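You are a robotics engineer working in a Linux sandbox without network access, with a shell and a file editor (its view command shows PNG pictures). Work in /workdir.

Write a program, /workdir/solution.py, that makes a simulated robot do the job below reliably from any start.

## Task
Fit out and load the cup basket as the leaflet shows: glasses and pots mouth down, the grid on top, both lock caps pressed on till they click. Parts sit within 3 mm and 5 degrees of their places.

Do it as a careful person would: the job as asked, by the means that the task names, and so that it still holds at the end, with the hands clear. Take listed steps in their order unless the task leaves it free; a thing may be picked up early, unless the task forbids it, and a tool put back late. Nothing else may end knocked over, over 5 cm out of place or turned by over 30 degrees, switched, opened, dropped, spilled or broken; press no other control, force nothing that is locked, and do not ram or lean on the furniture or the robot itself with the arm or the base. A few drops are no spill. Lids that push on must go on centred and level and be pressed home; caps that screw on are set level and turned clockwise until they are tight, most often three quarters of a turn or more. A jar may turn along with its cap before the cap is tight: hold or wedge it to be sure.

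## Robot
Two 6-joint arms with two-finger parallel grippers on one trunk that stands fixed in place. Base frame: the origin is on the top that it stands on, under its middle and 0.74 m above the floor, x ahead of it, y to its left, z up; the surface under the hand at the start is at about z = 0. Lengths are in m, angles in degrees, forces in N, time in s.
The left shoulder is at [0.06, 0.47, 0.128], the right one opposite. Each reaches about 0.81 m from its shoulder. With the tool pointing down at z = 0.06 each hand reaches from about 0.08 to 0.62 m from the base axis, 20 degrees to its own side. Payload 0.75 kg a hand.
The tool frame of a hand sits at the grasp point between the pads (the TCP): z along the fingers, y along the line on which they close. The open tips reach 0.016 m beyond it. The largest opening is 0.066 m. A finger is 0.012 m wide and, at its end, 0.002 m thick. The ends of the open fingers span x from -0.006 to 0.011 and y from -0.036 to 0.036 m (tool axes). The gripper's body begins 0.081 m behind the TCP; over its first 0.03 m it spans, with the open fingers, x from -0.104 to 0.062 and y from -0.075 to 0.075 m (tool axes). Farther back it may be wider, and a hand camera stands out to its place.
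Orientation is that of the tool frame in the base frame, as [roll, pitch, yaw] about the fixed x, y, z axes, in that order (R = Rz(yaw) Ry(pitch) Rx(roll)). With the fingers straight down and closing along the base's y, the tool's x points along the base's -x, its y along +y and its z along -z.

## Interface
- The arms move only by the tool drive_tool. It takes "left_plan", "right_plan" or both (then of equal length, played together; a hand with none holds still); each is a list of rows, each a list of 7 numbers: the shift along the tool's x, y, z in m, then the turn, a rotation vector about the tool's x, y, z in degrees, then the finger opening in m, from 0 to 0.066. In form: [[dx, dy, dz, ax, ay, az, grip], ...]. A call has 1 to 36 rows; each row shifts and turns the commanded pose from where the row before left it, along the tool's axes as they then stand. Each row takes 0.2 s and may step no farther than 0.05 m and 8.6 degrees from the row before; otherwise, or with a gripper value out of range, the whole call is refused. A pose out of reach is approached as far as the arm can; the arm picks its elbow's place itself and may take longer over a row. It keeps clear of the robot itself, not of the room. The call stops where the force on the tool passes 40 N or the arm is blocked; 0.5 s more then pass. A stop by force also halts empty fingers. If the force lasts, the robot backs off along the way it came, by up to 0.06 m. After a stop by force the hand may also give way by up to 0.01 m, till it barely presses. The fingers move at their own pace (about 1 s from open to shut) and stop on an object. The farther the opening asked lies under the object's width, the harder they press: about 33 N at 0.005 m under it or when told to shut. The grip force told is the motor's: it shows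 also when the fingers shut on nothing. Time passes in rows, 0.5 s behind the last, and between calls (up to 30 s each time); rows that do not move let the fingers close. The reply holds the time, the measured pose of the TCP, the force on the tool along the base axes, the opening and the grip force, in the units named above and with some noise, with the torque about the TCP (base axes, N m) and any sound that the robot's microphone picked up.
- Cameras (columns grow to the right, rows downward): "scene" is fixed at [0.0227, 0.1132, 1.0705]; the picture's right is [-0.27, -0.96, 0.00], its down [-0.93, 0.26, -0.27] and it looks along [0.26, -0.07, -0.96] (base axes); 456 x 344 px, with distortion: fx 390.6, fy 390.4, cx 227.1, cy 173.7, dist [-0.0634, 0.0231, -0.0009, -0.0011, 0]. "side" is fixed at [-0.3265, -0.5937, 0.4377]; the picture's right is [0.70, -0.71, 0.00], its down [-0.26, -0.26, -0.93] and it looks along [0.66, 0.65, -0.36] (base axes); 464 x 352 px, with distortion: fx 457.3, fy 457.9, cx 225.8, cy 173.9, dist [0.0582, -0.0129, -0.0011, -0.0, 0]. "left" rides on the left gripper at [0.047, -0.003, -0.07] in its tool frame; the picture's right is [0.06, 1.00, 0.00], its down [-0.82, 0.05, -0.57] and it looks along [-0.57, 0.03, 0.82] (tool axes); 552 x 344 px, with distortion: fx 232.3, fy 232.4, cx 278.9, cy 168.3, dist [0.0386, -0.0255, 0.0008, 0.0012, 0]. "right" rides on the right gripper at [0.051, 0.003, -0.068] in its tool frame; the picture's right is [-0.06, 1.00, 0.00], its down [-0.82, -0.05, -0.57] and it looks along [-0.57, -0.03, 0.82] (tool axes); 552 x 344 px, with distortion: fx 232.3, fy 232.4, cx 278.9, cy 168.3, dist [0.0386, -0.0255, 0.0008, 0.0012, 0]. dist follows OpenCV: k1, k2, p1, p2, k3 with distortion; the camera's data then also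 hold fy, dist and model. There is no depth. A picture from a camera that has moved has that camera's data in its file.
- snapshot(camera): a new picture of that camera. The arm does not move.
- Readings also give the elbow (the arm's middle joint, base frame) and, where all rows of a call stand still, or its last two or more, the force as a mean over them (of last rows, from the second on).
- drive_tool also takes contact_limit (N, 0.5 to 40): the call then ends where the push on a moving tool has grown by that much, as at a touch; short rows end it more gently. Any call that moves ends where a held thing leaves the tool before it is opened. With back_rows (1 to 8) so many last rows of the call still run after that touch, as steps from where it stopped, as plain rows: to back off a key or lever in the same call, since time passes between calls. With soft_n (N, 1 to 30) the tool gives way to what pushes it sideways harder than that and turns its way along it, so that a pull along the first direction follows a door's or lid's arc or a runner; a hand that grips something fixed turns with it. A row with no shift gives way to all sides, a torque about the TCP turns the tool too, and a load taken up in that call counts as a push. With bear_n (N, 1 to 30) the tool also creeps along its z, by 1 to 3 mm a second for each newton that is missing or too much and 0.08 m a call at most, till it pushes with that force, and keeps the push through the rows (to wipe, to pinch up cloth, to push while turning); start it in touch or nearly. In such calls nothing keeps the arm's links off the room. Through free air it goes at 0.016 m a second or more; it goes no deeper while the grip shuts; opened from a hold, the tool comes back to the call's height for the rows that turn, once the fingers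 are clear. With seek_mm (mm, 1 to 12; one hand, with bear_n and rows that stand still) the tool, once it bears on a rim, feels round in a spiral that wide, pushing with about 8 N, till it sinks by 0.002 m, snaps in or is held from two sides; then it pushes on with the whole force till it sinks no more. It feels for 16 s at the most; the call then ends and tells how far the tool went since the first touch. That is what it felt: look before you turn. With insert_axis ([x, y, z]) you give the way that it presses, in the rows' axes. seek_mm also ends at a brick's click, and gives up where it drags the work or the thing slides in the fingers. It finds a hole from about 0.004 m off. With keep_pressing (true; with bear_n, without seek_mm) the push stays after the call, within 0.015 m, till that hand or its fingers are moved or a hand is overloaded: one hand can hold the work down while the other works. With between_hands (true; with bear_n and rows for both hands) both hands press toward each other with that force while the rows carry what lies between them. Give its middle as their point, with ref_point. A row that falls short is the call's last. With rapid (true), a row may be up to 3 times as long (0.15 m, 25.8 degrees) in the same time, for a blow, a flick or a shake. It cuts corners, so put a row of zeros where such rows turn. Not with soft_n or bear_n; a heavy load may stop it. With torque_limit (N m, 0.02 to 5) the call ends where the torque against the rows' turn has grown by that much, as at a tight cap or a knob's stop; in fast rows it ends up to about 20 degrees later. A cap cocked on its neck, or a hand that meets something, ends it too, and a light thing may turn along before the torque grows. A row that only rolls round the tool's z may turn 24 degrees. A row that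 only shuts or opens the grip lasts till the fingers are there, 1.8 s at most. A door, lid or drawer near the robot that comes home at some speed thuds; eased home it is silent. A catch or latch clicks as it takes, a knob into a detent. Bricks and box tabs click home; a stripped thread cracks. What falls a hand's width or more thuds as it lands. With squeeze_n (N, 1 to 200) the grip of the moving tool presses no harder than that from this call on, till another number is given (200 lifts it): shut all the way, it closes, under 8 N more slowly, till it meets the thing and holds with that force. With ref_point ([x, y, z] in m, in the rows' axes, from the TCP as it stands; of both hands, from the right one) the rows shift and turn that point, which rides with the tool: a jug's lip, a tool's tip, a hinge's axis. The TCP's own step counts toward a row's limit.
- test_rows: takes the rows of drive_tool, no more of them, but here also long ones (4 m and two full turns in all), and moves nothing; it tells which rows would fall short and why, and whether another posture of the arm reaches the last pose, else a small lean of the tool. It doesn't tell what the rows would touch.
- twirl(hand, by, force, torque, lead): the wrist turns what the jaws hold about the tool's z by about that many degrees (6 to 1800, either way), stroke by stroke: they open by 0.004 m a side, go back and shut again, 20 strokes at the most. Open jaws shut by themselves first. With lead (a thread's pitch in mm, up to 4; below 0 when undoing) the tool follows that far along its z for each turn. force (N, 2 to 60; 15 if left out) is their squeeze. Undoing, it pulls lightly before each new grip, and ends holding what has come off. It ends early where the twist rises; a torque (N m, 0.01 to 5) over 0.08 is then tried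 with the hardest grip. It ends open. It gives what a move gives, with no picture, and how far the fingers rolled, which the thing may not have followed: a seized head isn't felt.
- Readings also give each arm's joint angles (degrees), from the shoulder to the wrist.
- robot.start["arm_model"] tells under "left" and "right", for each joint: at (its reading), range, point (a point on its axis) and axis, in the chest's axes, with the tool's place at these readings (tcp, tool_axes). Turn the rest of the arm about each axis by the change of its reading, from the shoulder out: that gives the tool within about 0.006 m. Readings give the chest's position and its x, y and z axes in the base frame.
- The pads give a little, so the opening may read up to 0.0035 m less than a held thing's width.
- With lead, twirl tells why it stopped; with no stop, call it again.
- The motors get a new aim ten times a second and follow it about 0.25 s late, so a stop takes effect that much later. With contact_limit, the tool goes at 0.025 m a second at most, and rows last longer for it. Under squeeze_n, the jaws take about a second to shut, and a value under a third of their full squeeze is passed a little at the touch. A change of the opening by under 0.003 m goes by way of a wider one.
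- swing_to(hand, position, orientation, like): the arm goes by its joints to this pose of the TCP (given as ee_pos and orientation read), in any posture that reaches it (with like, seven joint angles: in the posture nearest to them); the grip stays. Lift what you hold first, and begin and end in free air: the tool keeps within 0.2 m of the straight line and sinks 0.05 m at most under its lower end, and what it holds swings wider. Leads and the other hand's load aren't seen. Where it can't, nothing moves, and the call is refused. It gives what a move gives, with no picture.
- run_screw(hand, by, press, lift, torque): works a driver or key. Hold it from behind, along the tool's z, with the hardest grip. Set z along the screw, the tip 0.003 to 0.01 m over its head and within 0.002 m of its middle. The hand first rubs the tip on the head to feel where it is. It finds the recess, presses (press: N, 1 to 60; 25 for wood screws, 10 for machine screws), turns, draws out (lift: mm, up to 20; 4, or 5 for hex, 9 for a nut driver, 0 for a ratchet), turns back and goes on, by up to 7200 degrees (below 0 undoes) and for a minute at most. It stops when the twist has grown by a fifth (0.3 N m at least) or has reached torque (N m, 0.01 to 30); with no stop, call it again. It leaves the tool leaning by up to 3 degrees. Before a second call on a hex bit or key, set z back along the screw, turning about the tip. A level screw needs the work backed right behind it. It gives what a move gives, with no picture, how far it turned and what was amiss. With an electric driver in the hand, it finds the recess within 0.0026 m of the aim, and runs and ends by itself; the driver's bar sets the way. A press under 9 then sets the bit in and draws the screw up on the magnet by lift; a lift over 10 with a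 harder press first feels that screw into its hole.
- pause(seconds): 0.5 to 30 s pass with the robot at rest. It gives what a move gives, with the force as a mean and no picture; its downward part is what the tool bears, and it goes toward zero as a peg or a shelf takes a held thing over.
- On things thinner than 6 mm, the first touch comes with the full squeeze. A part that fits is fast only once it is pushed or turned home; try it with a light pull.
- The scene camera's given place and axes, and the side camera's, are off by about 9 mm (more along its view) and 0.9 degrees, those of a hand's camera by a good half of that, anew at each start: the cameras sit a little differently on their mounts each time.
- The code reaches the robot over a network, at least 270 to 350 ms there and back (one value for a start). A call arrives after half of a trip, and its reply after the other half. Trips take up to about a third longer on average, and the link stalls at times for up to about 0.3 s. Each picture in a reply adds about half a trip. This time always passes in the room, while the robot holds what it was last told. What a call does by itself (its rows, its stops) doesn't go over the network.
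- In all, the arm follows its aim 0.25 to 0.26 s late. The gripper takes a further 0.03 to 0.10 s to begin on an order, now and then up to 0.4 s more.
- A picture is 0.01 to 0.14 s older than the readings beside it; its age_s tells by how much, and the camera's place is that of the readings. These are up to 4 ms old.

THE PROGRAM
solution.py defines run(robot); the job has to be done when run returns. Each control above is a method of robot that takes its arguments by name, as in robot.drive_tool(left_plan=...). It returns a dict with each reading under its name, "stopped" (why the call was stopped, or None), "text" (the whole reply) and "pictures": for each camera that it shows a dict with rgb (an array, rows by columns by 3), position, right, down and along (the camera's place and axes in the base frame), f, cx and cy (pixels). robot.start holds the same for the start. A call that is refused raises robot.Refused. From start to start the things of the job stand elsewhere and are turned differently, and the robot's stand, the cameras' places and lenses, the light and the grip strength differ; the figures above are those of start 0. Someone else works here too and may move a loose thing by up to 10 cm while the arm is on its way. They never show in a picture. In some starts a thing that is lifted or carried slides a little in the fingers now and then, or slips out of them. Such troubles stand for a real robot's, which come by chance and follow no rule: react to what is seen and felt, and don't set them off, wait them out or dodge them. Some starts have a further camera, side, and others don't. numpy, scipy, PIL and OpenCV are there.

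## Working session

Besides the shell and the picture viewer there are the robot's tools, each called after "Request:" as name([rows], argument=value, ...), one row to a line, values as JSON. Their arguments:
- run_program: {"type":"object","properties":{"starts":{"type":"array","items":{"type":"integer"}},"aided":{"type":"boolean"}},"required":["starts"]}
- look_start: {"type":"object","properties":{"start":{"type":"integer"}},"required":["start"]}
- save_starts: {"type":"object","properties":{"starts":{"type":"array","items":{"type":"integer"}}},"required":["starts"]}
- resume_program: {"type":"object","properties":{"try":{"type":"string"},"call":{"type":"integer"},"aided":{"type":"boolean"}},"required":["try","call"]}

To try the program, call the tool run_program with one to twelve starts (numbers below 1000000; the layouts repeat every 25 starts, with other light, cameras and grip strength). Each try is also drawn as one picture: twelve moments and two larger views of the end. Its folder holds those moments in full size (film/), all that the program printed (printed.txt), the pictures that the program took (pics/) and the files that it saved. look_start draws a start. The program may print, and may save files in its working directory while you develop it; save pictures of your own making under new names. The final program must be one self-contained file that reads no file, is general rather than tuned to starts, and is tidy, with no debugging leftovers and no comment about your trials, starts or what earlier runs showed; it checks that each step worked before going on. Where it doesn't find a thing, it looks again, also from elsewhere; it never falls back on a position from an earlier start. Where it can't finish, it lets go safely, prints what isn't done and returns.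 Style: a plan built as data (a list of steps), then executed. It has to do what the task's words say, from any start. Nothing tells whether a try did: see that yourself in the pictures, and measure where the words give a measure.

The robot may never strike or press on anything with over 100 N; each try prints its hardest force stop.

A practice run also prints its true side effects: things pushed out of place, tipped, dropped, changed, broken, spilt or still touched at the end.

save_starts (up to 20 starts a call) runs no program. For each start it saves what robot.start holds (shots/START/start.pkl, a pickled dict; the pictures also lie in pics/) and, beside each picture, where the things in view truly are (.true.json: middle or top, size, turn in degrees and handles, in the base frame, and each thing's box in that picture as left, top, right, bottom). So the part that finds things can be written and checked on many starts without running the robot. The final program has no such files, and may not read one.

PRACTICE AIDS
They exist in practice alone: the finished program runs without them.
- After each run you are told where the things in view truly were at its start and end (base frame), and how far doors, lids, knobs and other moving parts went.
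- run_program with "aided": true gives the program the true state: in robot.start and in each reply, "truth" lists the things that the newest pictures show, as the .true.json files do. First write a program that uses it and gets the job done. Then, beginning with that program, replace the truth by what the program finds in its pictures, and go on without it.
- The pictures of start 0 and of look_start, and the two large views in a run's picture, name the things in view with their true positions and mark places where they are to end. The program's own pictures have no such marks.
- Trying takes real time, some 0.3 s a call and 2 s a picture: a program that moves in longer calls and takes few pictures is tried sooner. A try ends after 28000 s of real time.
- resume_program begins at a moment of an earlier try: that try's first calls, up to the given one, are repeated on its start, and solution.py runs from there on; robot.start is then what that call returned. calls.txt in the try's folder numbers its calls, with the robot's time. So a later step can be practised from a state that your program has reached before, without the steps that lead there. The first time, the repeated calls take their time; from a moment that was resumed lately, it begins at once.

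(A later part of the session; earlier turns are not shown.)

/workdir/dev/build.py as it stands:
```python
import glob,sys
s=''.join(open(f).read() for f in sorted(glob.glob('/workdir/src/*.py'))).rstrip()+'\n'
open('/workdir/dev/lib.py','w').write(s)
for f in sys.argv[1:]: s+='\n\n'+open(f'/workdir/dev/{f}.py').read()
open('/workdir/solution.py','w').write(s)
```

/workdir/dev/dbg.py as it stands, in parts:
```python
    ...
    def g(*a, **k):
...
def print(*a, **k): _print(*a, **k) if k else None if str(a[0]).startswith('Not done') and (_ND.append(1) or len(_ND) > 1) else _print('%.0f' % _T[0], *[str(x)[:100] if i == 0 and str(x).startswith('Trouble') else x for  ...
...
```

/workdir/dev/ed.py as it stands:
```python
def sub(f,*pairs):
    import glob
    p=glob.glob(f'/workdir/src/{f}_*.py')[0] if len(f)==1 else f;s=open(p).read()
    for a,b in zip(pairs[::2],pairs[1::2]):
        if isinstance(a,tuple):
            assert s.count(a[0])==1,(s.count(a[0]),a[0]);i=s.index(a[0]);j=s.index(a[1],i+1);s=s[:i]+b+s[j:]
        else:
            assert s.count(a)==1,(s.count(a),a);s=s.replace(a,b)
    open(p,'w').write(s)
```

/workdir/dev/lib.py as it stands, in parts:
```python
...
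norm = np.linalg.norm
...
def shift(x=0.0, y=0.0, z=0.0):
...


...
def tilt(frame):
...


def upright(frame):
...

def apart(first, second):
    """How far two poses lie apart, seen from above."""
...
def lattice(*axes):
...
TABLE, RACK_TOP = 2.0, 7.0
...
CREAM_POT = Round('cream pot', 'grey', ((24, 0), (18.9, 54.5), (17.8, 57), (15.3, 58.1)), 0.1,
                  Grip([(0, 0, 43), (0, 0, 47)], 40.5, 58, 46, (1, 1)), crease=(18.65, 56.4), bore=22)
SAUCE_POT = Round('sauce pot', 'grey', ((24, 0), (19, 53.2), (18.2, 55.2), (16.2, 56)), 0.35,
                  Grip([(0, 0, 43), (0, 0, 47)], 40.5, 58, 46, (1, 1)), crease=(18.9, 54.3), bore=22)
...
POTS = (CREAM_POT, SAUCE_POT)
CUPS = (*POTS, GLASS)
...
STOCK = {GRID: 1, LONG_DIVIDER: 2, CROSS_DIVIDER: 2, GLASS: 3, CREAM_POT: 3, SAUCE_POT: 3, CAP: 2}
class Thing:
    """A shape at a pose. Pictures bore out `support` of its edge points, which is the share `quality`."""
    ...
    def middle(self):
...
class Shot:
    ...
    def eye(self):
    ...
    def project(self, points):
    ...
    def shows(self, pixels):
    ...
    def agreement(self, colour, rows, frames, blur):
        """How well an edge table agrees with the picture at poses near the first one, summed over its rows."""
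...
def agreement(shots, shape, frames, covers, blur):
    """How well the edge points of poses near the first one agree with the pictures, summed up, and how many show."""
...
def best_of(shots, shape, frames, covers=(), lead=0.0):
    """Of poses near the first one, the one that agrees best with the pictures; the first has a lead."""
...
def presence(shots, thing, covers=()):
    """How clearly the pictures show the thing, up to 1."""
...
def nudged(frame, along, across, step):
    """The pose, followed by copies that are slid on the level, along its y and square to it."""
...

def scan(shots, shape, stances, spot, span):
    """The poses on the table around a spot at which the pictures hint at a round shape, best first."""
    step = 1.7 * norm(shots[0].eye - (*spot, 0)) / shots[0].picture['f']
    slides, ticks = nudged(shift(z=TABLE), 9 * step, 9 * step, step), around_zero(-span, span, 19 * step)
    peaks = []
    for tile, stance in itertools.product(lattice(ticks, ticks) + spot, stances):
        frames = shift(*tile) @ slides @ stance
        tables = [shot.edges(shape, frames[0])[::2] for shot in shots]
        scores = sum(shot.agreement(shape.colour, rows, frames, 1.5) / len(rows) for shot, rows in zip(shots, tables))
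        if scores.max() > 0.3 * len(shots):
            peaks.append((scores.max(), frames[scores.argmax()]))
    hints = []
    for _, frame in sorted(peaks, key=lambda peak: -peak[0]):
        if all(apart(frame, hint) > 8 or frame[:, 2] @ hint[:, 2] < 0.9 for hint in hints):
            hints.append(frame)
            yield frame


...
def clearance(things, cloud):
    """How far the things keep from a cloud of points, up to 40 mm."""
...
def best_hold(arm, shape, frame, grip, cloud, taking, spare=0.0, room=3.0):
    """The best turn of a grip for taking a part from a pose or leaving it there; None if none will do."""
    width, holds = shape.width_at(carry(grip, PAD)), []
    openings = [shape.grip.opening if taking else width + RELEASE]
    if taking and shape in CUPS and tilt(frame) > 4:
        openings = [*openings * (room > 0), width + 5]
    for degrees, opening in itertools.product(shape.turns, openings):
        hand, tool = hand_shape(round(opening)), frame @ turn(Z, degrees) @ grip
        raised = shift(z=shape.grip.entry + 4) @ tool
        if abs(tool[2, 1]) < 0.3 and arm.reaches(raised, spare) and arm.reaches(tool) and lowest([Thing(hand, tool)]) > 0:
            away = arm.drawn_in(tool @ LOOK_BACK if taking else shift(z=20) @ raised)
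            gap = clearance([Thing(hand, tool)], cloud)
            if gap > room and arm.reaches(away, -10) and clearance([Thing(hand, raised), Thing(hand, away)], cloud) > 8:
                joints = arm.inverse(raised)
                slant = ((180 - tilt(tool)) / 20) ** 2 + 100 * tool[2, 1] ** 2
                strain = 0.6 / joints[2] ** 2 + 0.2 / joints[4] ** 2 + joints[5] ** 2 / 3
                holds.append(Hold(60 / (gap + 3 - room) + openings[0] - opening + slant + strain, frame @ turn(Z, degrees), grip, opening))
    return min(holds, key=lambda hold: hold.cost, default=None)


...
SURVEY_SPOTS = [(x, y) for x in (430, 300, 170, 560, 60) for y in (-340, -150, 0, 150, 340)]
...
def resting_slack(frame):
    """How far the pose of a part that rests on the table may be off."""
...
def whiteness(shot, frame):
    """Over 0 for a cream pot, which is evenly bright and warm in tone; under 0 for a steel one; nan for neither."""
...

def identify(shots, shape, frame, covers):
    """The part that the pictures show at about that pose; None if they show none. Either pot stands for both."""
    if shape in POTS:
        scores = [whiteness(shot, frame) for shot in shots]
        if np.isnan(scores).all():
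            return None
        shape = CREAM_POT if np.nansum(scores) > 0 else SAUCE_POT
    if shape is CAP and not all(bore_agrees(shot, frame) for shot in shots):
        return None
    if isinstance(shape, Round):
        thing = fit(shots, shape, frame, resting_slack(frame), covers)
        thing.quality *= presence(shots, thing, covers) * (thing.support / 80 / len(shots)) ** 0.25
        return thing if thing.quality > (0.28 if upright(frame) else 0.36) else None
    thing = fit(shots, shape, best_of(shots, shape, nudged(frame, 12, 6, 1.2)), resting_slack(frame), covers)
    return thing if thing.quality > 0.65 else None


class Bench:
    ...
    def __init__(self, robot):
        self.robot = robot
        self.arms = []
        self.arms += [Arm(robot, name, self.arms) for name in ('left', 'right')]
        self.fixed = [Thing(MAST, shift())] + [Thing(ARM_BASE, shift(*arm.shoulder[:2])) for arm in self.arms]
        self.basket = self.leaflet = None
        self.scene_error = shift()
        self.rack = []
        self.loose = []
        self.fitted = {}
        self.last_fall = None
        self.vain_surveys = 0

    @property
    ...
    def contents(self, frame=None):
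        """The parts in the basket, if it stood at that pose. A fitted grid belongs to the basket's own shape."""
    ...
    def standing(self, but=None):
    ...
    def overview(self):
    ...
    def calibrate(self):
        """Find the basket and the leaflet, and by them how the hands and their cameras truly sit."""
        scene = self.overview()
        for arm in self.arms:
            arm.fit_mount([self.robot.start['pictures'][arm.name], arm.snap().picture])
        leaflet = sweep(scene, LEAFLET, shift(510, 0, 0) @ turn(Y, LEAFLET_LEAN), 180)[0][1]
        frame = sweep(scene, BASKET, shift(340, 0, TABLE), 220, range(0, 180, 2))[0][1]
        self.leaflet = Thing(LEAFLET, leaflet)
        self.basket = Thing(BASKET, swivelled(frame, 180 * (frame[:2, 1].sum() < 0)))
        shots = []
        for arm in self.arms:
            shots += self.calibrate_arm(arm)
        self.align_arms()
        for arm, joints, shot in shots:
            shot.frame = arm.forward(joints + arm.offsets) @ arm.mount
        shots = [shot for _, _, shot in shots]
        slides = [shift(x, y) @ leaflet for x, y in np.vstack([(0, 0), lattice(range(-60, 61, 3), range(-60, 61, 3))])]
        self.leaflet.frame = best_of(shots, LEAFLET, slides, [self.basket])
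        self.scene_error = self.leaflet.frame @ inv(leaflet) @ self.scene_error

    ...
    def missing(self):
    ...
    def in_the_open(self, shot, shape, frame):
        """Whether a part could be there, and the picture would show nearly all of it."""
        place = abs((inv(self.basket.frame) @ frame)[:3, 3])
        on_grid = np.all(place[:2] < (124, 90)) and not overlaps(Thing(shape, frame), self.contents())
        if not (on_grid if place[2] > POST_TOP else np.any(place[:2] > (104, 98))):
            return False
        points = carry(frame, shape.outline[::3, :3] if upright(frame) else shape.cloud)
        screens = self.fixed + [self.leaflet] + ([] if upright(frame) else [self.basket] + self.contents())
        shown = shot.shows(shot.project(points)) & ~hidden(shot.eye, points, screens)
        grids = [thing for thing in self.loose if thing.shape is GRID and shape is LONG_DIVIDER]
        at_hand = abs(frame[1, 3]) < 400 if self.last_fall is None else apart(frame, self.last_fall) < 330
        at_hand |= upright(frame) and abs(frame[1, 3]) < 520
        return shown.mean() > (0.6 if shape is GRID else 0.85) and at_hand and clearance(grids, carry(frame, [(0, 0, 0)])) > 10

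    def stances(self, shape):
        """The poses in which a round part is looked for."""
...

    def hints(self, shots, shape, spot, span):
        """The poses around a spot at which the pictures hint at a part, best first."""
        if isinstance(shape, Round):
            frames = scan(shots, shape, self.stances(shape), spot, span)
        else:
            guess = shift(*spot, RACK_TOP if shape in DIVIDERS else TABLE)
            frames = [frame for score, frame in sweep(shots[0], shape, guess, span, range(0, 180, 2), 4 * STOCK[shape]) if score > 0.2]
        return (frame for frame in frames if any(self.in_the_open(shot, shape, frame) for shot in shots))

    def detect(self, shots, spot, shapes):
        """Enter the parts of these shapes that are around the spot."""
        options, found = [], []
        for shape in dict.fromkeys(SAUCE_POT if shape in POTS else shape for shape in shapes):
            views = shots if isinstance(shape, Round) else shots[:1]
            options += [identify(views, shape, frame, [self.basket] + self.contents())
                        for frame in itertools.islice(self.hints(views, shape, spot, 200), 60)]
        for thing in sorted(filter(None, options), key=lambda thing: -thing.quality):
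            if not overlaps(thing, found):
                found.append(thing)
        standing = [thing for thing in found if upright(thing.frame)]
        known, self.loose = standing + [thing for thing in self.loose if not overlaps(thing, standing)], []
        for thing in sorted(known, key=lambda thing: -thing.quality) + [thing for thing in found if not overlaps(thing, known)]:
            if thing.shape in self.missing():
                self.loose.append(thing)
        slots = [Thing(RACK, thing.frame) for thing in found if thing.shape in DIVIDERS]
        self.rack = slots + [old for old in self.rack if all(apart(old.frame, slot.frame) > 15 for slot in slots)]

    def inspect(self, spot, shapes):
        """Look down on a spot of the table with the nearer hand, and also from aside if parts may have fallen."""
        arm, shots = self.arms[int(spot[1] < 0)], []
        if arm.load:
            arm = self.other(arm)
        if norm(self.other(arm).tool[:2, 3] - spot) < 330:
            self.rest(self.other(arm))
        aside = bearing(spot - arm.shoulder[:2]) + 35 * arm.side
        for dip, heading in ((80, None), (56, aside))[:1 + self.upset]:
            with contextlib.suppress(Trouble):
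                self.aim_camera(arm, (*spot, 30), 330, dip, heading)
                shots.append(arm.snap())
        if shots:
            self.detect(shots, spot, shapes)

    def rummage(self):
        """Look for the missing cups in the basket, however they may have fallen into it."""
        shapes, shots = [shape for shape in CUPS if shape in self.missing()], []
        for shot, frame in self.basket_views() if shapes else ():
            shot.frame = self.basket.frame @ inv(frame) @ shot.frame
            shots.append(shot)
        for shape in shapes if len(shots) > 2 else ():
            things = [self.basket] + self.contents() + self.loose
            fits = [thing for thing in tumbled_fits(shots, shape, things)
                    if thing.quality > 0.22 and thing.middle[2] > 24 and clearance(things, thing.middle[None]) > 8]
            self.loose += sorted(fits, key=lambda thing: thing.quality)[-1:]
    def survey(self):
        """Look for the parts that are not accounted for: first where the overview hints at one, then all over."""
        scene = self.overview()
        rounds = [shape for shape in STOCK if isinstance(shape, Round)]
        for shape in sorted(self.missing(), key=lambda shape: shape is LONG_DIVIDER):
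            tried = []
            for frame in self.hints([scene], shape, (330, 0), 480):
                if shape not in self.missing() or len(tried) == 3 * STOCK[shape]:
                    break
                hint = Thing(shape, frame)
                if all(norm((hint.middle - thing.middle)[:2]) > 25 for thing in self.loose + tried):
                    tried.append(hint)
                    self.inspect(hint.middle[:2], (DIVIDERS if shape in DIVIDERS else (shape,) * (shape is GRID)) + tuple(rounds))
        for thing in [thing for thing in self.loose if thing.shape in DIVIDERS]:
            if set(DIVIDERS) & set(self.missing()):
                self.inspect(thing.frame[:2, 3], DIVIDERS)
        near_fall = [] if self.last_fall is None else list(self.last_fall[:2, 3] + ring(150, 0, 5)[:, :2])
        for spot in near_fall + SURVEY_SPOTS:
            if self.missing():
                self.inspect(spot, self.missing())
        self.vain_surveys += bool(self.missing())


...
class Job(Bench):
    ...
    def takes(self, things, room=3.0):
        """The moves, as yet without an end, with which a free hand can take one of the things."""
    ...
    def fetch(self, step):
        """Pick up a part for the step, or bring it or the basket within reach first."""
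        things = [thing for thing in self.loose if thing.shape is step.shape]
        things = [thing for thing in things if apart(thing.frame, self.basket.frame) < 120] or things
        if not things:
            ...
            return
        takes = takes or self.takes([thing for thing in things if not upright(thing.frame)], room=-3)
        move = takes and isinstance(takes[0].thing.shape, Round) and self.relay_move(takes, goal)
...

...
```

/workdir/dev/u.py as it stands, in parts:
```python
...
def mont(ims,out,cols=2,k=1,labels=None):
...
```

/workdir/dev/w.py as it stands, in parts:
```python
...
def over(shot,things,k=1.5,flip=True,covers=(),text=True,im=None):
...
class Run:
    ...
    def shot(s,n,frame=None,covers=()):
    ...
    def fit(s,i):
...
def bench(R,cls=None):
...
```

View /workdir/v/a.png

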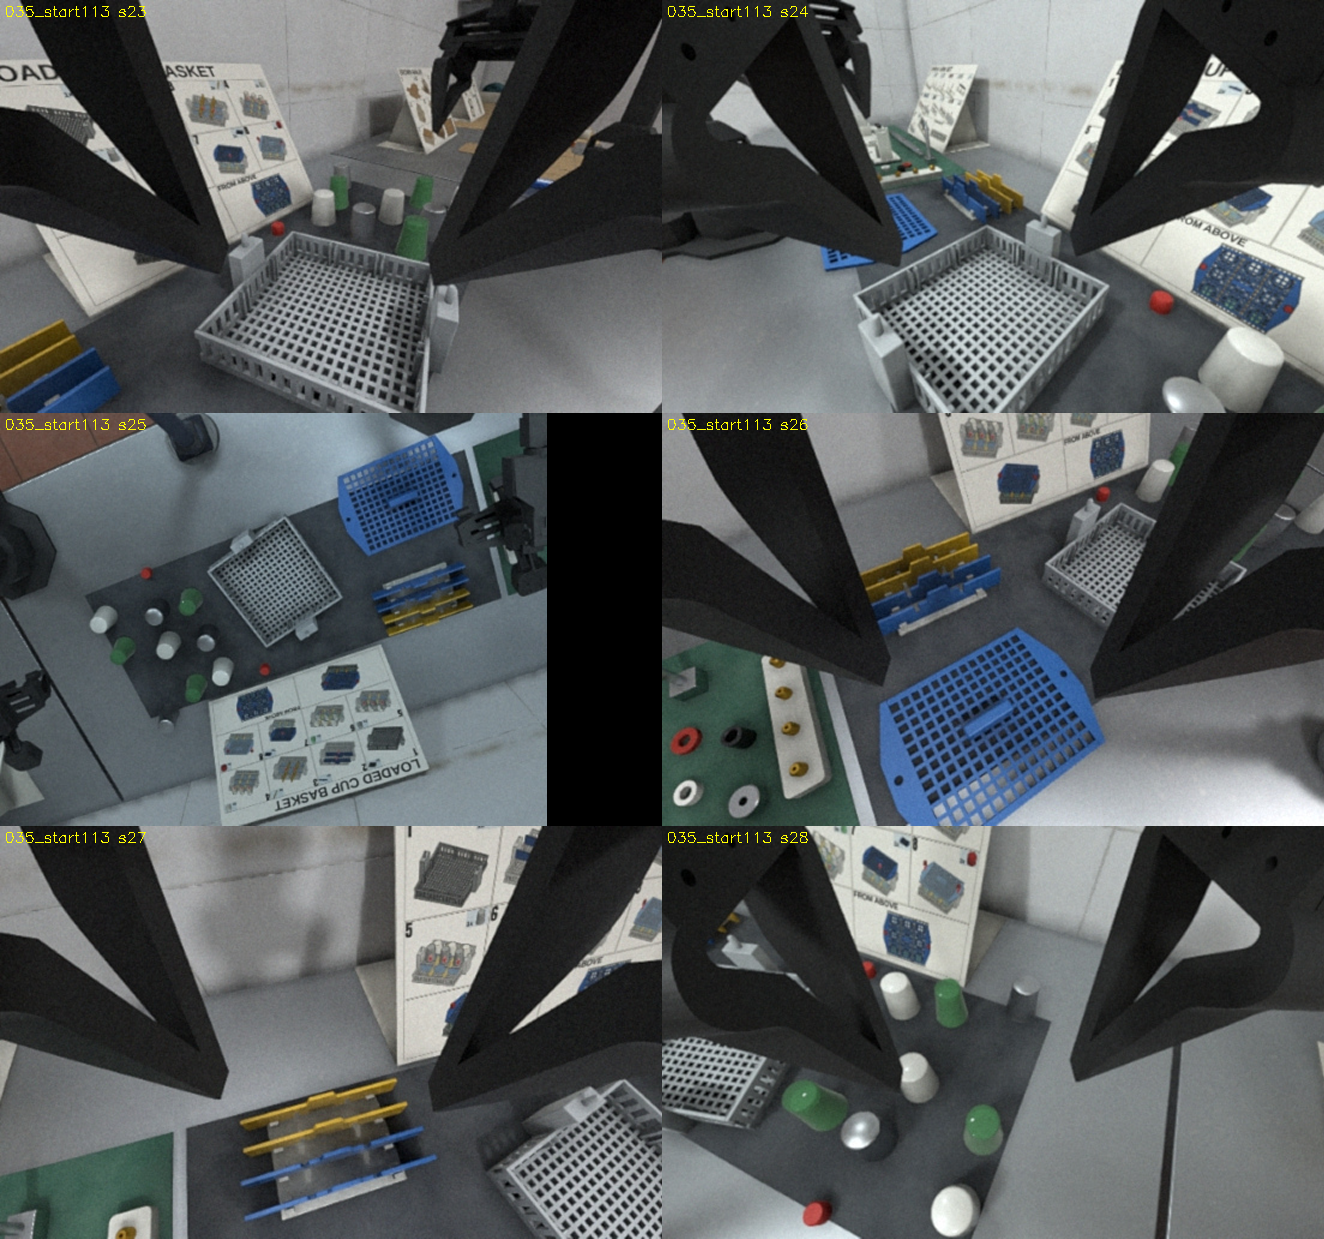

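```bash
cd /workdir && ls shots | tr '\n' ' '; ls shots/13 shots/13/pics; for r in runs/03[1-5]_*; do grep -h -m1 "MAP" $r/log.txt | awk -v r=${r#runs/} '{printf "%s t=%s ", r, $1; n=split($0,a,";"); for(i=1;i<=n;i++) if (a[i]~/sauce/) {gsub(/ +/," ",a[i]); sub(/.*sauce pot \[/,"[",a[i]); printf "%s ", a[i]}; print ""}' | sed 's/\. / /g; s/ -\?0\.\]/]/g'; done
```

```text
0 1 10 11 12 13 14 15 16 17 18 19 2 3 4 5 6 7 8 9 shots/13:
pics
start.pkl

shots/13/pics:
000_left.json
000_left.png
000_right.json
000_right.png
000_scene.json
000_scene.png
000_side.json
000_side.png
031_start31 t=115 [ 227 -290 1] 0.55 [ 340 -176 2] 0.52 [ 531 -328 0] 0.51 
031_start32 t=119 [ 388 -233 1] 0.56 [ 289 -287 0] 0.54 [ 501 -422 0] 0.40 missing [] 
031_start37 t=208 [ 190 -249 -0] 0.48 [ 385 -220 3] 0.41 [ 531 -374 2] 0.32 missing [] 
031_start50 t=105 [ 371 -313 2] 0.57 [ 274 -149 1] 0.52 [ 113 -234 1] 0.33 missing [] 
031_start54 t=91 [ 374 -222 0] 0.68 [ 373 -132 1] 0.54 [ 543 -293 -0] 0.38 missing [] 
031_start55 t=100 [ 438 -378 1] 0.55 [ 318 -164 1] 0.44 [ 132 -136 -1] 0.39 missing [] 
031_start63 t=238 [ 294 -220 2] 0.48 [ 389 -144 0] 0.37 missing ['sauce pot'] 
031_start65 t=132 [ 319 -210 0] 0.57 [ 390 -369 0] 0.55 [ 235 -305 1] 0.46 
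032_start31 t=120 [ 340 -175 2] 0.55 [ 227 -290 1] 0.55 [ 532 -328 -0] 0.54 
032_start50 t=107 [ 371 -313 1] 0.55 [ 274 -149 1] 0.48 [ 113 -235 1] 0.30 missing [] 
032_start51 t=122 [ 377 -231 2] 0.51 [ 286 -247 1] 0.51 [ 519 -396 1] 0.43 missing [] 
032_start54 t=92 [ 374 -222 0] 0.67 [ 372 -133 1] 0.55 [ 542 -294 0] 0.36 missing [] 
032_start55 t=103 [ 438 -378 2] 0.56 [ 317 -165 1] 0.47 [ 131 -136 -1] 0.38 missing [] 
032_start63 t=144 [ 392 -139 1] 0.59 [ 293 -219 2] 0.45 [ 547 -312 1] 0.30 missing [] 
032_start65 t=134 [ 389 -370 -0] 0.60 [ 240 -303 1] 0.57 [ 317 -209 0] 0.45 
032_start66 t=108 [ 237 -126 -0] 0.63 [ 473 -335 3] 0.35 [ 378 -132 2] 0.34 missing [] 
033_start75 t=104 [ 372 -313 1] 0.63 [ 274 -149 1] 0.48 [ 113 -234 -2] 0.33 missing [] 
033_start76 t=110 [ 377 -231 2] 0.58 [ 286 -247 1] 0.54 [ 519 -396 1] 0.31 missing [] 
033_start77 t=98 [ 496 -404 3] 0.59 [ 387 -234 1] 0.55 [ 216 -267 1] 0.53 
033_start78 t=107 [ 294 -200 0] 0.56 [ 363 -148 1] 0.49 [ 569 -276 -1] 0.43 missing [] 
033_start79 t=85 [ 371 -221 3] 0.64 [ 372 -133 2] 0.51 [ 540 -293 1] 0.38 missing [] 
033_start80 t=100 [ 438 -378 1] 0.52 [ 132 -137 -1] 0.42 [ 318 -165 2] 0.34 
033_start83 t=94 [ 466 -303 1] 0.65 [ 375 -140 1] 0.54 [ 259 -219 -0] 0.53 missing [] 
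033_start84 t=96 [ 439 -310 1] 0.73 [ 245 -247 -0] 0.63 [204 -93 1] 0.61 
033_start91 t=120 [ 238 -125 0] 0.68 [ 475 -336 1] 0.60 [ 381 -131 0] 0.45 
033_start92 t=90 [ 304 -134 1] 0.60 [ 415 -147 1] 0.47 [ 558 -282 -0] 0.32 
033_start93 t=95 [ 443 -336 1] 0.61 [ 136 -220 -1] 0.51 [ 331 -179 1] 0.50 
033_start94 t=148 [ 368 -182 2] 0.63 [ 443 -378 0] 0.56 [ 266 -233 1] 0.52 missing [] 
034_start100 t=107 [ 371 -313 1] 0.65 [ 274 -150 1] 0.54 [ 113 -235 -2] 0.33 missing [] 
034_start101 t=124 [ 286 -249 2] 0.52 [ 377 -231 3] 0.51 [ 519 -397 -0] 0.35 missing [] 
034_start102 t=96 [ 497 -404 2] 0.58 [ 388 -234 0] 0.46 [ 216 -267 2] 0.44 
034_start103 t=103 [ 294 -201 1] 0.44 [ 362 -150 2] 0.33 [ 567 -277 -0] 0.30 missing [] 
034_start105 t=101 [ 439 -377 1] 0.59 [ 131 -136 -1] 0.55 [ 318 -162 -2] 0.46 missing [] 
034_start106 t=113 [ 531 -327 0] 0.58 [ 226 -291 1] 0.57 [ 339 -175 2] 0.56 
035_start107 t=105 [ 290 -288 1] 0.54 [ 389 -234 2] 0.47 [ 501 -422 -0] 0.34 missing [] 
035_start108 t=90 [ 466 -303 1] 0.67 [ 258 -219 0] 0.54 [ 376 -140 1] 0.47 missing [] 
035_start109 t=91 [ 440 -310 1] 0.62 [202 -93 1] 0.60 [ 244 -248 0] 0.54 
035_start111 t=106 [ 361 -238 -0] 0.67 [ 270 -324 0] 0.58 [ 526 -422 1] 0.29 missing [] 
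035_start112 t=122 [ 388 -222 1] 0.61 [ 190 -249 -0] 0.54 [ 532 -375 2] 0.40 
035_start113 t=218 [ 294 -219 2] 0.55 [ 389 -144 1] 0.28 missing ['sauce pot'] 
```

```bash
cd /workdir && cat > dev/s1.py <<'E'
from w import *
ims=[]
for run in ('035_start113','031_start63'):
    R=Run(run);J=bench(R);g=shift(547,-312,TABLE)
    for n in range(25,62):
        if 'mount' not in R.SH[n]: 
            sh=R.shot(n);sh.frame=J.scene_error@sh.frame
            H=list(J.hints([sh],SAUCE_POT,(330,0),480));print('scene',[i for i,f in enumerate(H) if apart(f,g)<25],len(H),[f[:2,3].round().tolist() for f in H[:16]]);continue
        sh=R.shot(n)
        if not J.in_the_open(sh,SAUCE_POT,g): continue
        f=best_of([sh],SAUCE_POT,nudged(g,8,8,1.5));t=fit([sh],SAUCE_POT,f,resting_slack(f));p=presence([sh],t)
        sc,c=agreement([sh],SAUCE_POT,[f],(),1.5)
        print(run,n,'d %.0f'%norm(sh.eye-g[:3,3]),t.frame[:3,3].round(),'scan %.2f q %.2f p %.2f tot %.2f white %.1f'%(sc[0]/c,t.quality,p,t.quality*p*(t.support/80)**.25,whiteness(sh,f)))
        if norm(sh.eye-g[:3,3])<450:
            k=4;im=over(sh,[t],k,flip=False,text=False);c=(sh.project(t.middle)*k).astype(int);H=110
            ims.append(cv2.putText(cv2.copyMakeBorder(im,H,H,H,H,0)[c[1]:c[1]+2*H,c[0]:c[0]+2*H][::-1,::-1].copy(),str(n),(2,12),0,.4,(255,255,0)))
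mont(ims,'v/a.png',6)
E
./py dev/s1.py
```

```text
scene [] 17 [[475.0, -145.0], [374.0, -228.0], [269.0, -333.0], [391.0, -140.0], [304.0, -145.0], [146.0, 377.0], [492.0, -219.0], [181.0, 465.0], [440.0, 66.0], [470.0, 232.0], [352.0, -333.0], [220.0, 9.0], [444.0, 504.0], [185.0, 254.0], [-30.0, -360.0], [181.0, 206.0]]
035_start113 28 d 441 [ 550. -313.   -0.] scan 0.29 q 0.67 p 0.32 tot 0.20 white -2.0
035_start113 32 d 598 [ 542. -316.    1.] scan 0.29 q 0.52 p 0.30 tot 0.14 white -4.2
035_start113 34 d 628 [ 541. -313.    5.] scan 0.32 q 0.76 p 0.33 tot 0.24 white -4.2
035_start113 39 d 400 [ 547. -312.    1.] scan 0.35 q 0.71 p 0.38 tot 0.26 white -3.9
035_start113 40 d 405 [ 547. -314.    2.] scan 0.31 q 0.55 p 0.32 tot 0.16 white -2.4
035_start113 41 d 578 [ 543. -317.    0.] scan 0.30 q 0.66 p 0.34 tot 0.21 white -3.1
035_start113 44 d 471 [ 549. -313.    1.] scan 0.30 q 0.62 p 0.30 tot 0.17 white -1.7
035_start113 45 d 466 [ 546. -315.    2.] scan 0.35 q 0.52 p 0.33 tot 0.15 white -2.8
035_start113 46 d 611 [ 543. -315.    2.] scan 0.24 q 0.72 p 0.28 tot 0.20 white -6.1
035_start113 47 d 688 [ 539. -309.    4.] scan 0.28 q 0.72 p 0.30 tot 0.21 white -5.2
035_start113 52 d 748 [ 544. -317.    3.] scan 0.29 q 0.77 p 0.32 tot 0.24 white -4.5
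035_start113 54 d 355 [ 549. -312.   -0.] scan 0.28 q 0.43 p 0.31 tot 0.11 white -4.7
scene [] 19 [[483.0, -147.0], [381.0, -232.0], [279.0, -339.0], [307.0, -147.0], [437.0, 62.0], [149.0, 367.0], [500.0, -220.0], [494.0, -147.0], [183.0, 452.0], [149.0, 379.0], [471.0, 226.0], [143.0, 249.0], [-66.0, 51.0], [-66.0, 271.0], [228.0, 6.0], [-66.0, 130.0]]
031_start63 28 d 462 [ 545. -315.    3.] scan 0.36 q 0.54 p 0.38 tot 0.18 white -1.8
031_start63 29 d 372 [ 544. -313.    2.] scan 0.42 q 0.64 p 0.42 tot 0.25 white -4.2
031_start63 30 d 435 [ 549. -313.   -0.] scan 0.30 q 0.69 p 0.33 tot 0.22 white -2.1
031_start63 31 d 481 [ 549. -313.    0.] scan 0.30 q 0.66 p 0.31 tot 0.20 white -1.1
031_start63 39 d 651 [ 543. -317.    2.] scan 0.29 q 0.80 p 0.33 tot 0.26 white -1.1
031_start63 41 d 397 [ 546. -312.    1.] scan 0.35 q 0.70 p 0.39 tot 0.27 white -3.5
031_start63 42 d 404 [ 546. -314.    1.] scan 0.30 q 0.56 p 0.33 tot 0.17 white -3.2
031_start63 43 d 579 [ 543. -318.    1.] scan 0.29 q 0.69 p 0.35 tot 0.23 white -1.8
031_start63 46 d 470 [ 546. -314.    2.] scan 0.29 q 0.61 p 0.32 tot 0.18 white -1.1
031_start63 47 d 468 [ 544. -315.    3.] scan 0.36 q 0.62 p 0.37 tot 0.21 white -1.8
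031_start63 48 d 612 [ 542. -316.    3.] scan 0.27 q 0.72 p 0.32 tot 0.22 white -3.7
031_start63 49 d 688 [ 539. -310.    5.] scan 0.26 q 0.82 p 0.32 tot 0.26 white -0.5
031_start63 54 d 748 [ 542. -316.    3.] scan 0.30 q 0.72 p 0.32 tot 0.22 white -1.7
031_start63 56 d 356 [ 543. -311.    5.] scan 0.31 q 0.71 p 0.40 tot 0.27 white -6.5
```

View /workdir/v/a.png

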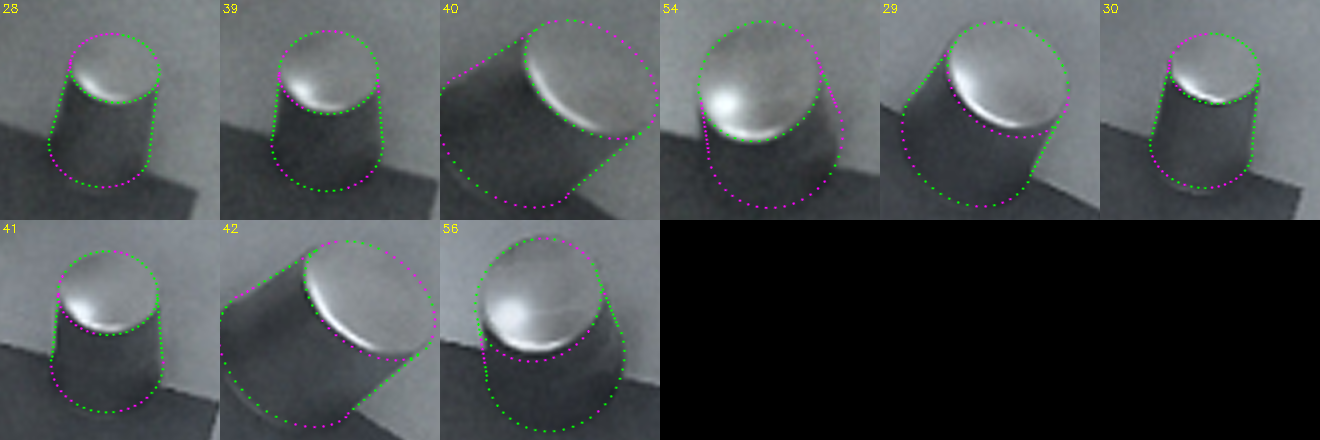

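```bash
cd /workdir && cat > dev/s2.py <<'E'
from w import *
for run,N in (('035_start113',60),('031_start63',62),('031_start37',55),('033_start94',40)):
    R=Run(run);J=bench(R);J.loose=list(J.map);t0=time.time()
    shots=[R.shot(n) for n in range(25,N) if 'mount' in R.SH[n]]
    things=J.standing();out=[]
    slides=nudged(shift(z=TABLE),22.5,22.5,2.5)
    for tile in lattice(np.arange(40,640,47.5),np.arange(-500,501,47.5)):
        fr=shift(*tile)@slides;near=[s for s in shots if norm(s.eye-fr[0,:3,3])<520 and s.shows(s.project(fr[0,:3,3]))]
        sc,c=agreement(near,SAUCE_POT,fr,(),1.5)
        if c: out.append((sc.max()/(c+100),fr[sc.argmax()],near))
    print(run,len(shots),time.time()-t0)
    for s,f,near in sorted(out,key=lambda o:-o[0])[:30]:
        k=[t.shape.name for t in J.loose if apart(t.frame,f)<8]
        if not k and clearance(things,Thing(SAUCE_POT,f).middle[None])<15: continue
        if k and k!=['sauce pot']: continue
        cov=[t for t in things if apart(t.frame,f)>8];t=fit(near,SAUCE_POT,f,resting_slack(f),cov)
        print('   %.2f'%s,len(near),f[:2,3],k,'q %.2f p %.2f'%(t.quality,presence(near,t,cov)))
E
./py dev/s2.py
```

```text
035_start113 34 4.919414520263672
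   0.49 12 [ 390.  -142.5] ['sauce pot'] q 0.64 p 0.54
   0.49 10 [ 295.  -217.5] ['sauce pot'] q 0.60 p 0.57
   0.42 11 [ 390. -145.] ['sauce pot'] q 0.62 p 0.54
   0.24 2 [190. 475.] [] q 0.31 p 0.30
   0.24 7 [ 587.5 -112.5] [] q 0.56 p -0.00
   0.24 7 [ 547.5 -315. ] [] q 0.57 p 0.34
   0.22 9 [ 585.  -112.5] [] q 0.56 p 0.07
   0.21 3 [190.  472.5] [] q 0.29 p 0.29
   0.21 7 [587.5  82.5] [] q 0.42 p 0.10
031_start63 36 5.073646545410156
   0.47 14 [ 390. -140.] ['sauce pot'] q 0.55 p 0.54
   0.43 12 [ 295. -220.] ['sauce pot'] q 0.52 p 0.57
   0.40 14 [ 390. -145.] ['sauce pot'] q 0.56 p 0.53
   0.26 10 [ 545. -315.] [] q 0.63 p 0.36
   0.23 7 [ 587.5 -112.5] [] q 0.80 p -0.02
   0.22 10 [ 585. -115.] [] q 0.68 p 0.11
   0.20 8 [587.5  70. ] [] q 0.53 p 0.25
   0.20 3 [187.5 472.5] [] q 0.23 p 0.25
   0.19 11 [582.5  70. ] [] q 0.39 p 0.17
   0.19 2 [190. 475.] [] q 0.23 p 0.26
031_start37 29 4.226051568984985
   0.54 12 [ 387.5 -222.5] ['sauce pot'] q 0.70 p 0.63
   0.36 7 [ 532.5 -375. ] ['sauce pot'] q 0.78 p 0.46
   0.36 4 [305. 440.] [] q 0.25 p 0.38
   0.34 5 [ 187.5 -245. ] ['sauce pot'] q 0.72 p 0.51
   0.32 4 [300. 435.] [] q 0.23 p 0.36
   0.26 5 [587.5 -20. ] [] q 0.40 p 0.16
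   0.26 7 [420.  437.5] [] q 0.30 p 0.31
   0.26 7 [450.  437.5] [] q 0.26 p 0.29
   0.25 3 [ 587.5 -217.5] [] q 0.73 p 0.00
   0.25 6 [375. 435.] [] q 0.22 p 0.27
   0.25 6 [ 585. -220.] [] q 0.77 p 0.04
   0.24 4 [300.  487.5] [] q 0.19 p 0.20
   0.23 4 [305.  487.5] [] q 0.12 p 0.23
   0.23 7 [585. -20.] [] q 0.35 p 0.13
   0.20 2 [ 177.5 -382.5] [] q 0.09 p 0.27
   0.20 1 [187.5 482.5] [] q 0.35 p 0.35
033_start94 14 2.414935350418091
   0.55 5 [ 367.5 -182.5] ['sauce pot'] q 0.68 p 0.67
   0.47 4 [ 265.  -232.5] ['sauce pot'] q 0.70 p 0.64
   0.39 2 [ 442.5 -380. ] ['sauce pot'] q 0.77 p 0.68
   0.33 2 [ 442.5 -382.5] ['sauce pot'] q 0.77 p 0.68
   0.28 5 [ 445. -380.] ['sauce pot'] q 0.73 p 0.66
   0.26 1 [ 445.  -382.5] ['sauce pot'] q 0.79 p 0.69
   0.24 2 [417.5 492.5] [] q 0.23 p 0.33
   0.22 1 [285. 490.] [] q 0.29 p 0.43
   0.21 3 [587.5  57.5] [] q 0.15 p 0.12
   0.20 1 [182.5 487.5] [] q 0.45 p 0.38
   0.20 3 [585.   57.5] [] q 0.09 p 0.08
   0.18 2 [327.5 490. ] [] q 0.19 p 0.29
   0.18 1 [182.5 357.5] [] q 0.49 p 0.32
   0.18 1 [252.5 427.5] [] q 0.25 p 0.34
   0.17 2 [260.  427.5] [] q 0.20 p 0.26
   0.16 3 [585.  45.] [] q 0.44 p 0.09
   0.16 2 [367.5 492.5] [] q 0.18 p 0.23
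   0.16 2 [597.5 -72.5] [] q 0.00 p 0.00
   0.16 2 [227.5 287.5] [] q 0.43 p 0.17
```

```bash
cd /workdir && cat > dev/e1.py <<'E'
from ed import sub
sub('c',"def scan(shots, shape, stances, spot, span):","def scan(shots, shape, stances, spot, span, strictness=1.0):","if scores.max() > 0.3 * len(shots):","if scores.max() > 0.3 * strictness * len(shots):")
sub('f',"def identify(shots, shape, frame, covers):","def identify(shots, shape, frame, covers, strictness=1.0):",
"thing.quality > (0.28 if upright(frame) else 0.36) else None","thing.quality > strictness * (0.28 if upright(frame) else 0.36) else None",
"    def hints(self, shots, shape, spot, span):","    def hints(self, shots, shape, spot, span, strictness=1.0):",
"self.stances(shape), spot, span)","self.stances(shape), spot, span, strictness)",
"    def detect(self, shots, spot, shapes):","    def detect(self, shots, spot, shapes, span=200, strictness=1.0):",
"""[self.basket] + self.contents())
                        for frame in itertools.islice(self.hints(views, shape, spot, 200), 60)]""","""[self.basket] + self.contents(), strictness)
                        for frame in itertools.islice(self.hints(views, shape, spot, span, strictness), span * 3 // 10)]""",
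"        if shots:\n            self.detect(shots, spot, shapes)\n",'''        if shots:
            self.album += shots
            self.detect(shots, spot, shapes)

    def pool(self):
        """A steel pot may mirror its surroundings so well that only many pictures together show it."""
        for spot in SURVEY_SPOTS:
            around = (*spot, 30) + lattice((-50, 0, 50), (-50, 0, 50), (0,))
            shots = sorted((shot for shot in self.album if shot.shows(shot.project(around)).mean() > 0.7),
                           key=lambda shot: norm(shot.eye[:2] - spot))
            if len(shots) > 3:
                self.detect(shots[:7], spot, POTS, span=90, strictness=0.5)
''',
"        self.vain_surveys = 0\n","        self.album = []\n        self.vain_surveys = 0\n",
"        scene = self.overview()\n        rounds =","        scene, self.album = self.overview(), []\n        rounds =",
"        self.vain_surveys += bool","        if SAUCE_POT in self.missing():\n            self.pool()\n        self.vain_surveys += bool")
E
./py dev/e1.py && python3 dev/build.py dbg && cat > dev/s3.py <<'E'
from w import *
import lib
for run,N in (('035_start113',60),('031_start63',62),('031_start37',55),('033_start94',40)):
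    R=Run(run);J=bench(R);J.loose=list(J.map);t0=time.time()
    J.album=[R.shot(n) for n in range(25,N) if 'mount' in R.SH[n]]
    lib.STOCK[SAUCE_POT]=lib.STOCK[CREAM_POT]=9
    J.pool();print(run,time.time()-t0,[(t.shape.name[:5],t.frame[:2,3].round().tolist(),round(float(t.quality),2)) for t in J.loose if t.shape in CUPS])
E
./py dev/s3.py
```

```text
035_start113 7.355183839797974 [('shot ', [350.0, -332.0], 1.0), ('shot ', [301.0, -143.0], 1.0), ('shot ', [495.0, -218.0], 1.0), ('cream', [477.0, -145.0], 0.64), ('cream', [374.0, -231.0], 0.63), ('cream', [266.0, -339.0], 0.59), ('sauce', [391.0, -142.0], 0.4), ('sauce', [296.0, -219.0], 0.22), ('sauce', [545.0, -313.0], 0.16)]
031_start63 7.621962070465088 [('shot ', [497.0, -218.0], 1.0), ('shot ', [351.0, -332.0], 1.0), ('shot ', [300.0, -144.0], 1.0), ('cream', [375.0, -231.0], 0.54), ('cream', [477.0, -145.0], 0.53), ('cream', [266.0, -340.0], 0.46), ('sauce', [390.0, -142.0], 0.34), ('sauce', [296.0, -219.0], 0.21), ('sauce', [543.0, -313.0], 0.2)]
031_start37 7.46620774269104 [('shot ', [443.0, -314.0], 1.0), ('shot ', [284.0, -233.0], 1.0), ('shot ', [360.0, -440.0], 1.0), ('cream', [353.0, -305.0], 0.7), ('cream', [479.0, -237.0], 0.68), ('cream', [152.0, -338.0], 0.46), ('sauce', [388.0, -223.0], 0.38), ('sauce', [188.0, -248.0], 0.36), ('sauce', [532.0, -376.0], 0.29)]
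033_start94 2.4082891941070557 [('cream', [349.0, -263.0], 1.0), ('cream', [463.0, -178.0], 1.0), ('cream', [295.0, -387.0], 1.0), ('shot ', [188.0, -152.0], 1.0), ('sauce', [368.0, -182.0], 1.0), ('shot ', [365.0, -347.0], 1.0), ('sauce', [443.0, -378.0], 1.0), ('shot ', [491.0, -251.0], 1.0), ('sauce', [265.0, -233.0], 0.49)]
```

```bash
cd /workdir && cat > dev/e1.py <<'E'
from ed import sub
sub('f',"span=90, strictness=0.5)","span=90, strictness=0.42)")
sub('e',"    if taking and shape in CUPS and tilt(frame) > 4:","    if taking and shape in CUPS:")
sub('g',"self.takes([thing for thing in things if not upright(thing.frame)], room=-3)","self.takes([thing for thing in things if thing.shape in CUPS], room=-3)")
E
./py dev/e1.py && echo "PLAN = [s for s in PLAN if s.shape is SAUCE_POT]" > dev/t7.py && python3 dev/build.py dbg t7 && ./py dev/s3.py | grep -o "('[sc][ar][^)]*)" | awk '{printf "%s ", $0}'; echo; cat runs/03[3-5]_*/log.txt | grep -A1 "grasp sauce" | grep presence | awk '{print $NF}' | sort -n | head -30 | tr '\n' ' '
```

```text
('cream', [477.0, -145.0], 0.64) ('cream', [374.0, -231.0], 0.63) ('cream', [266.0, -339.0], 0.59) ('sauce', [391.0, -142.0], 0.4) ('sauce', [296.0, -219.0], 0.22) ('sauce', [545.0, -313.0], 0.16) ('cream', [375.0, -231.0], 0.54) ('cream', [477.0, -145.0], 0.53) ('cream', [266.0, -340.0], 0.46) ('sauce', [390.0, -142.0], 0.34) ('sauce', [296.0, -219.0], 0.21) ('sauce', [543.0, -313.0], 0.2) ('cream', [353.0, -305.0], 0.7) ('cream', [479.0, -237.0], 0.68) ('cream', [152.0, -338.0], 0.46) ('sauce', [388.0, -223.0], 0.38) ('sauce', [188.0, -248.0], 0.36) ('sauce', [532.0, -376.0], 0.29) ('cream', [349.0, -263.0], 1.0) ('cream', [463.0, -178.0], 1.0) ('cream', [295.0, -387.0], 1.0) ('sauce', [368.0, -182.0], 1.0) ('sauce', [443.0, -378.0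], 1.0) ('sauce', [265.0, -233.0], 0.49) 
-0.01 0.01 0.12 0.33 0.35 0.40 0.40 0.44 0.44 0.48 0.48 0.49 0.49 0.50 0.51 0.51 0.51 0.52 0.52 0.52 0.52 0.52 0.53 0.54 0.54 0.54 0.54 0.54 0.55 0.55 
```

Request:
run_program(starts=[113,63,38,88], aided=true)

```text
start 113: the program ran to its end; ended at 2633 s after 1051 calls; force stops 0; side effects: none; picture: runs/036_start113/film.png
truly, at the start (base frame, m): 
truly, at the end (base frame, m): 
284 Trouble: a sauce pot is not made out in its place.
481 Trouble: something is in the way of the right hand.
990 Trouble: a sauce pot is not made out in its place.
1608 Trouble: a sauce pot is not made out in its place.
1738 Trouble: a sauce pot is not made out in its place.
1858 Trouble: a sauce pot is not made out in its place.
2050 Trouble: a sauce pot is not made out in its place.
2122 Trouble: no sauce pot is found.
2192 Trouble: no sauce pot is found.
2261 Trouble: no sauce pot is found.
2335 Trouble: no sauce pot is found.
2408 Trouble: no sauce pot is found.
2480 Trouble: no sauce pot is found.
2552 Trouble: no sauce pot is found.
2633 Not done: the sauce pot at x = 0, y = 0 mm in the basket.
2633 end t=2633 cpu=938 shots=430

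start 63: the program ran to its end; ended at 2623 s after 965 calls; force stops 0; side effects: none; picture: runs/036_start63/film.png
truly, at the start (base frame, m): 
truly, at the end (base frame, m): 
296 Trouble: a sauce pot is not made out in its place.
511 Trouble: something is in the way of the right hand.
1074 Trouble: a sauce pot is not made out in its place.
1739 Trouble: a sauce pot is not made out in its place.
1857 Trouble: a sauce pot is not made out in its place.
2035 Trouble: a sauce pot is not made out in its place.
2109 Trouble: no sauce pot is found.
2180 Trouble: no sauce pot is found.
2251 Trouble: no sauce pot is found.
2322 Trouble: no sauce pot is found.
2393 Trouble: no sauce pot is found.
2466 Trouble: no sauce pot is found.
2541 Trouble: no sauce pot is found.
2623 Not done: the sauce pot at x = 0, y = 0 mm in the basket.
2623 end t=2623 cpu=905 shots=408

start 38: the program ran to its end; ended at 2098 s after 860 calls; force stops 0; side effects: none; picture: runs/036_start38/film.png
truly, at the start (base frame, m): 
truly, at the end (base frame, m): 
302 Trouble: a sauce pot is not made out in its place.
497 Trouble: something is in the way of the right hand.
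991 Trouble: a sauce pot is not made out in its place.
1596 Trouble: a sauce pot is not made out in its place.
1716 Trouble: a sauce pot is not made out in its place.
1840 Trouble: a sauce pot is not made out in its place.
1962 Trouble: a sauce pot is not made out in its place.
2085 Trouble: a sauce pot is not made out in its place.
2098 Not done: the sauce pot at x = -68, y = 0 mm in the basket.
2098 end t=2098 cpu=835 shots=367

start 88: the program ran to its end; ended at 2733 s after 1064 calls; force stops 0; side effects: none; picture: runs/036_start88/film.png
truly, at the start (base frame, m): 
truly, at the end (base frame, m): 
277 Trouble: a sauce pot is not made out in its place.
475 Trouble: something is in the way of the right hand.
979 Trouble: a sauce pot is not made out in its place.
1593 Trouble: a sauce pot is not made out in its place.
1720 Trouble: a sauce pot is not made out in its place.
1846 Trouble: a sauce pot is not made out in its place.
1965 Trouble: a sauce pot is not made out in its place.
2142 Trouble: a sauce pot is not made out in its place.
2215 Trouble: no sauce pot is found.
2285 Trouble: no sauce pot is found.
2356 Trouble: no sauce pot is found.
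2430 Trouble: no sauce pot is found.
2504 Trouble: no sauce pot is found.
2577 Trouble: no sauce pot is found.
2651 Trouble: no sauce pot is found.
2733 Not done: the sauce pot at x = 0, y = 0 mm in the basket.
2733 end t=2733 cpu=934 shots=443
```

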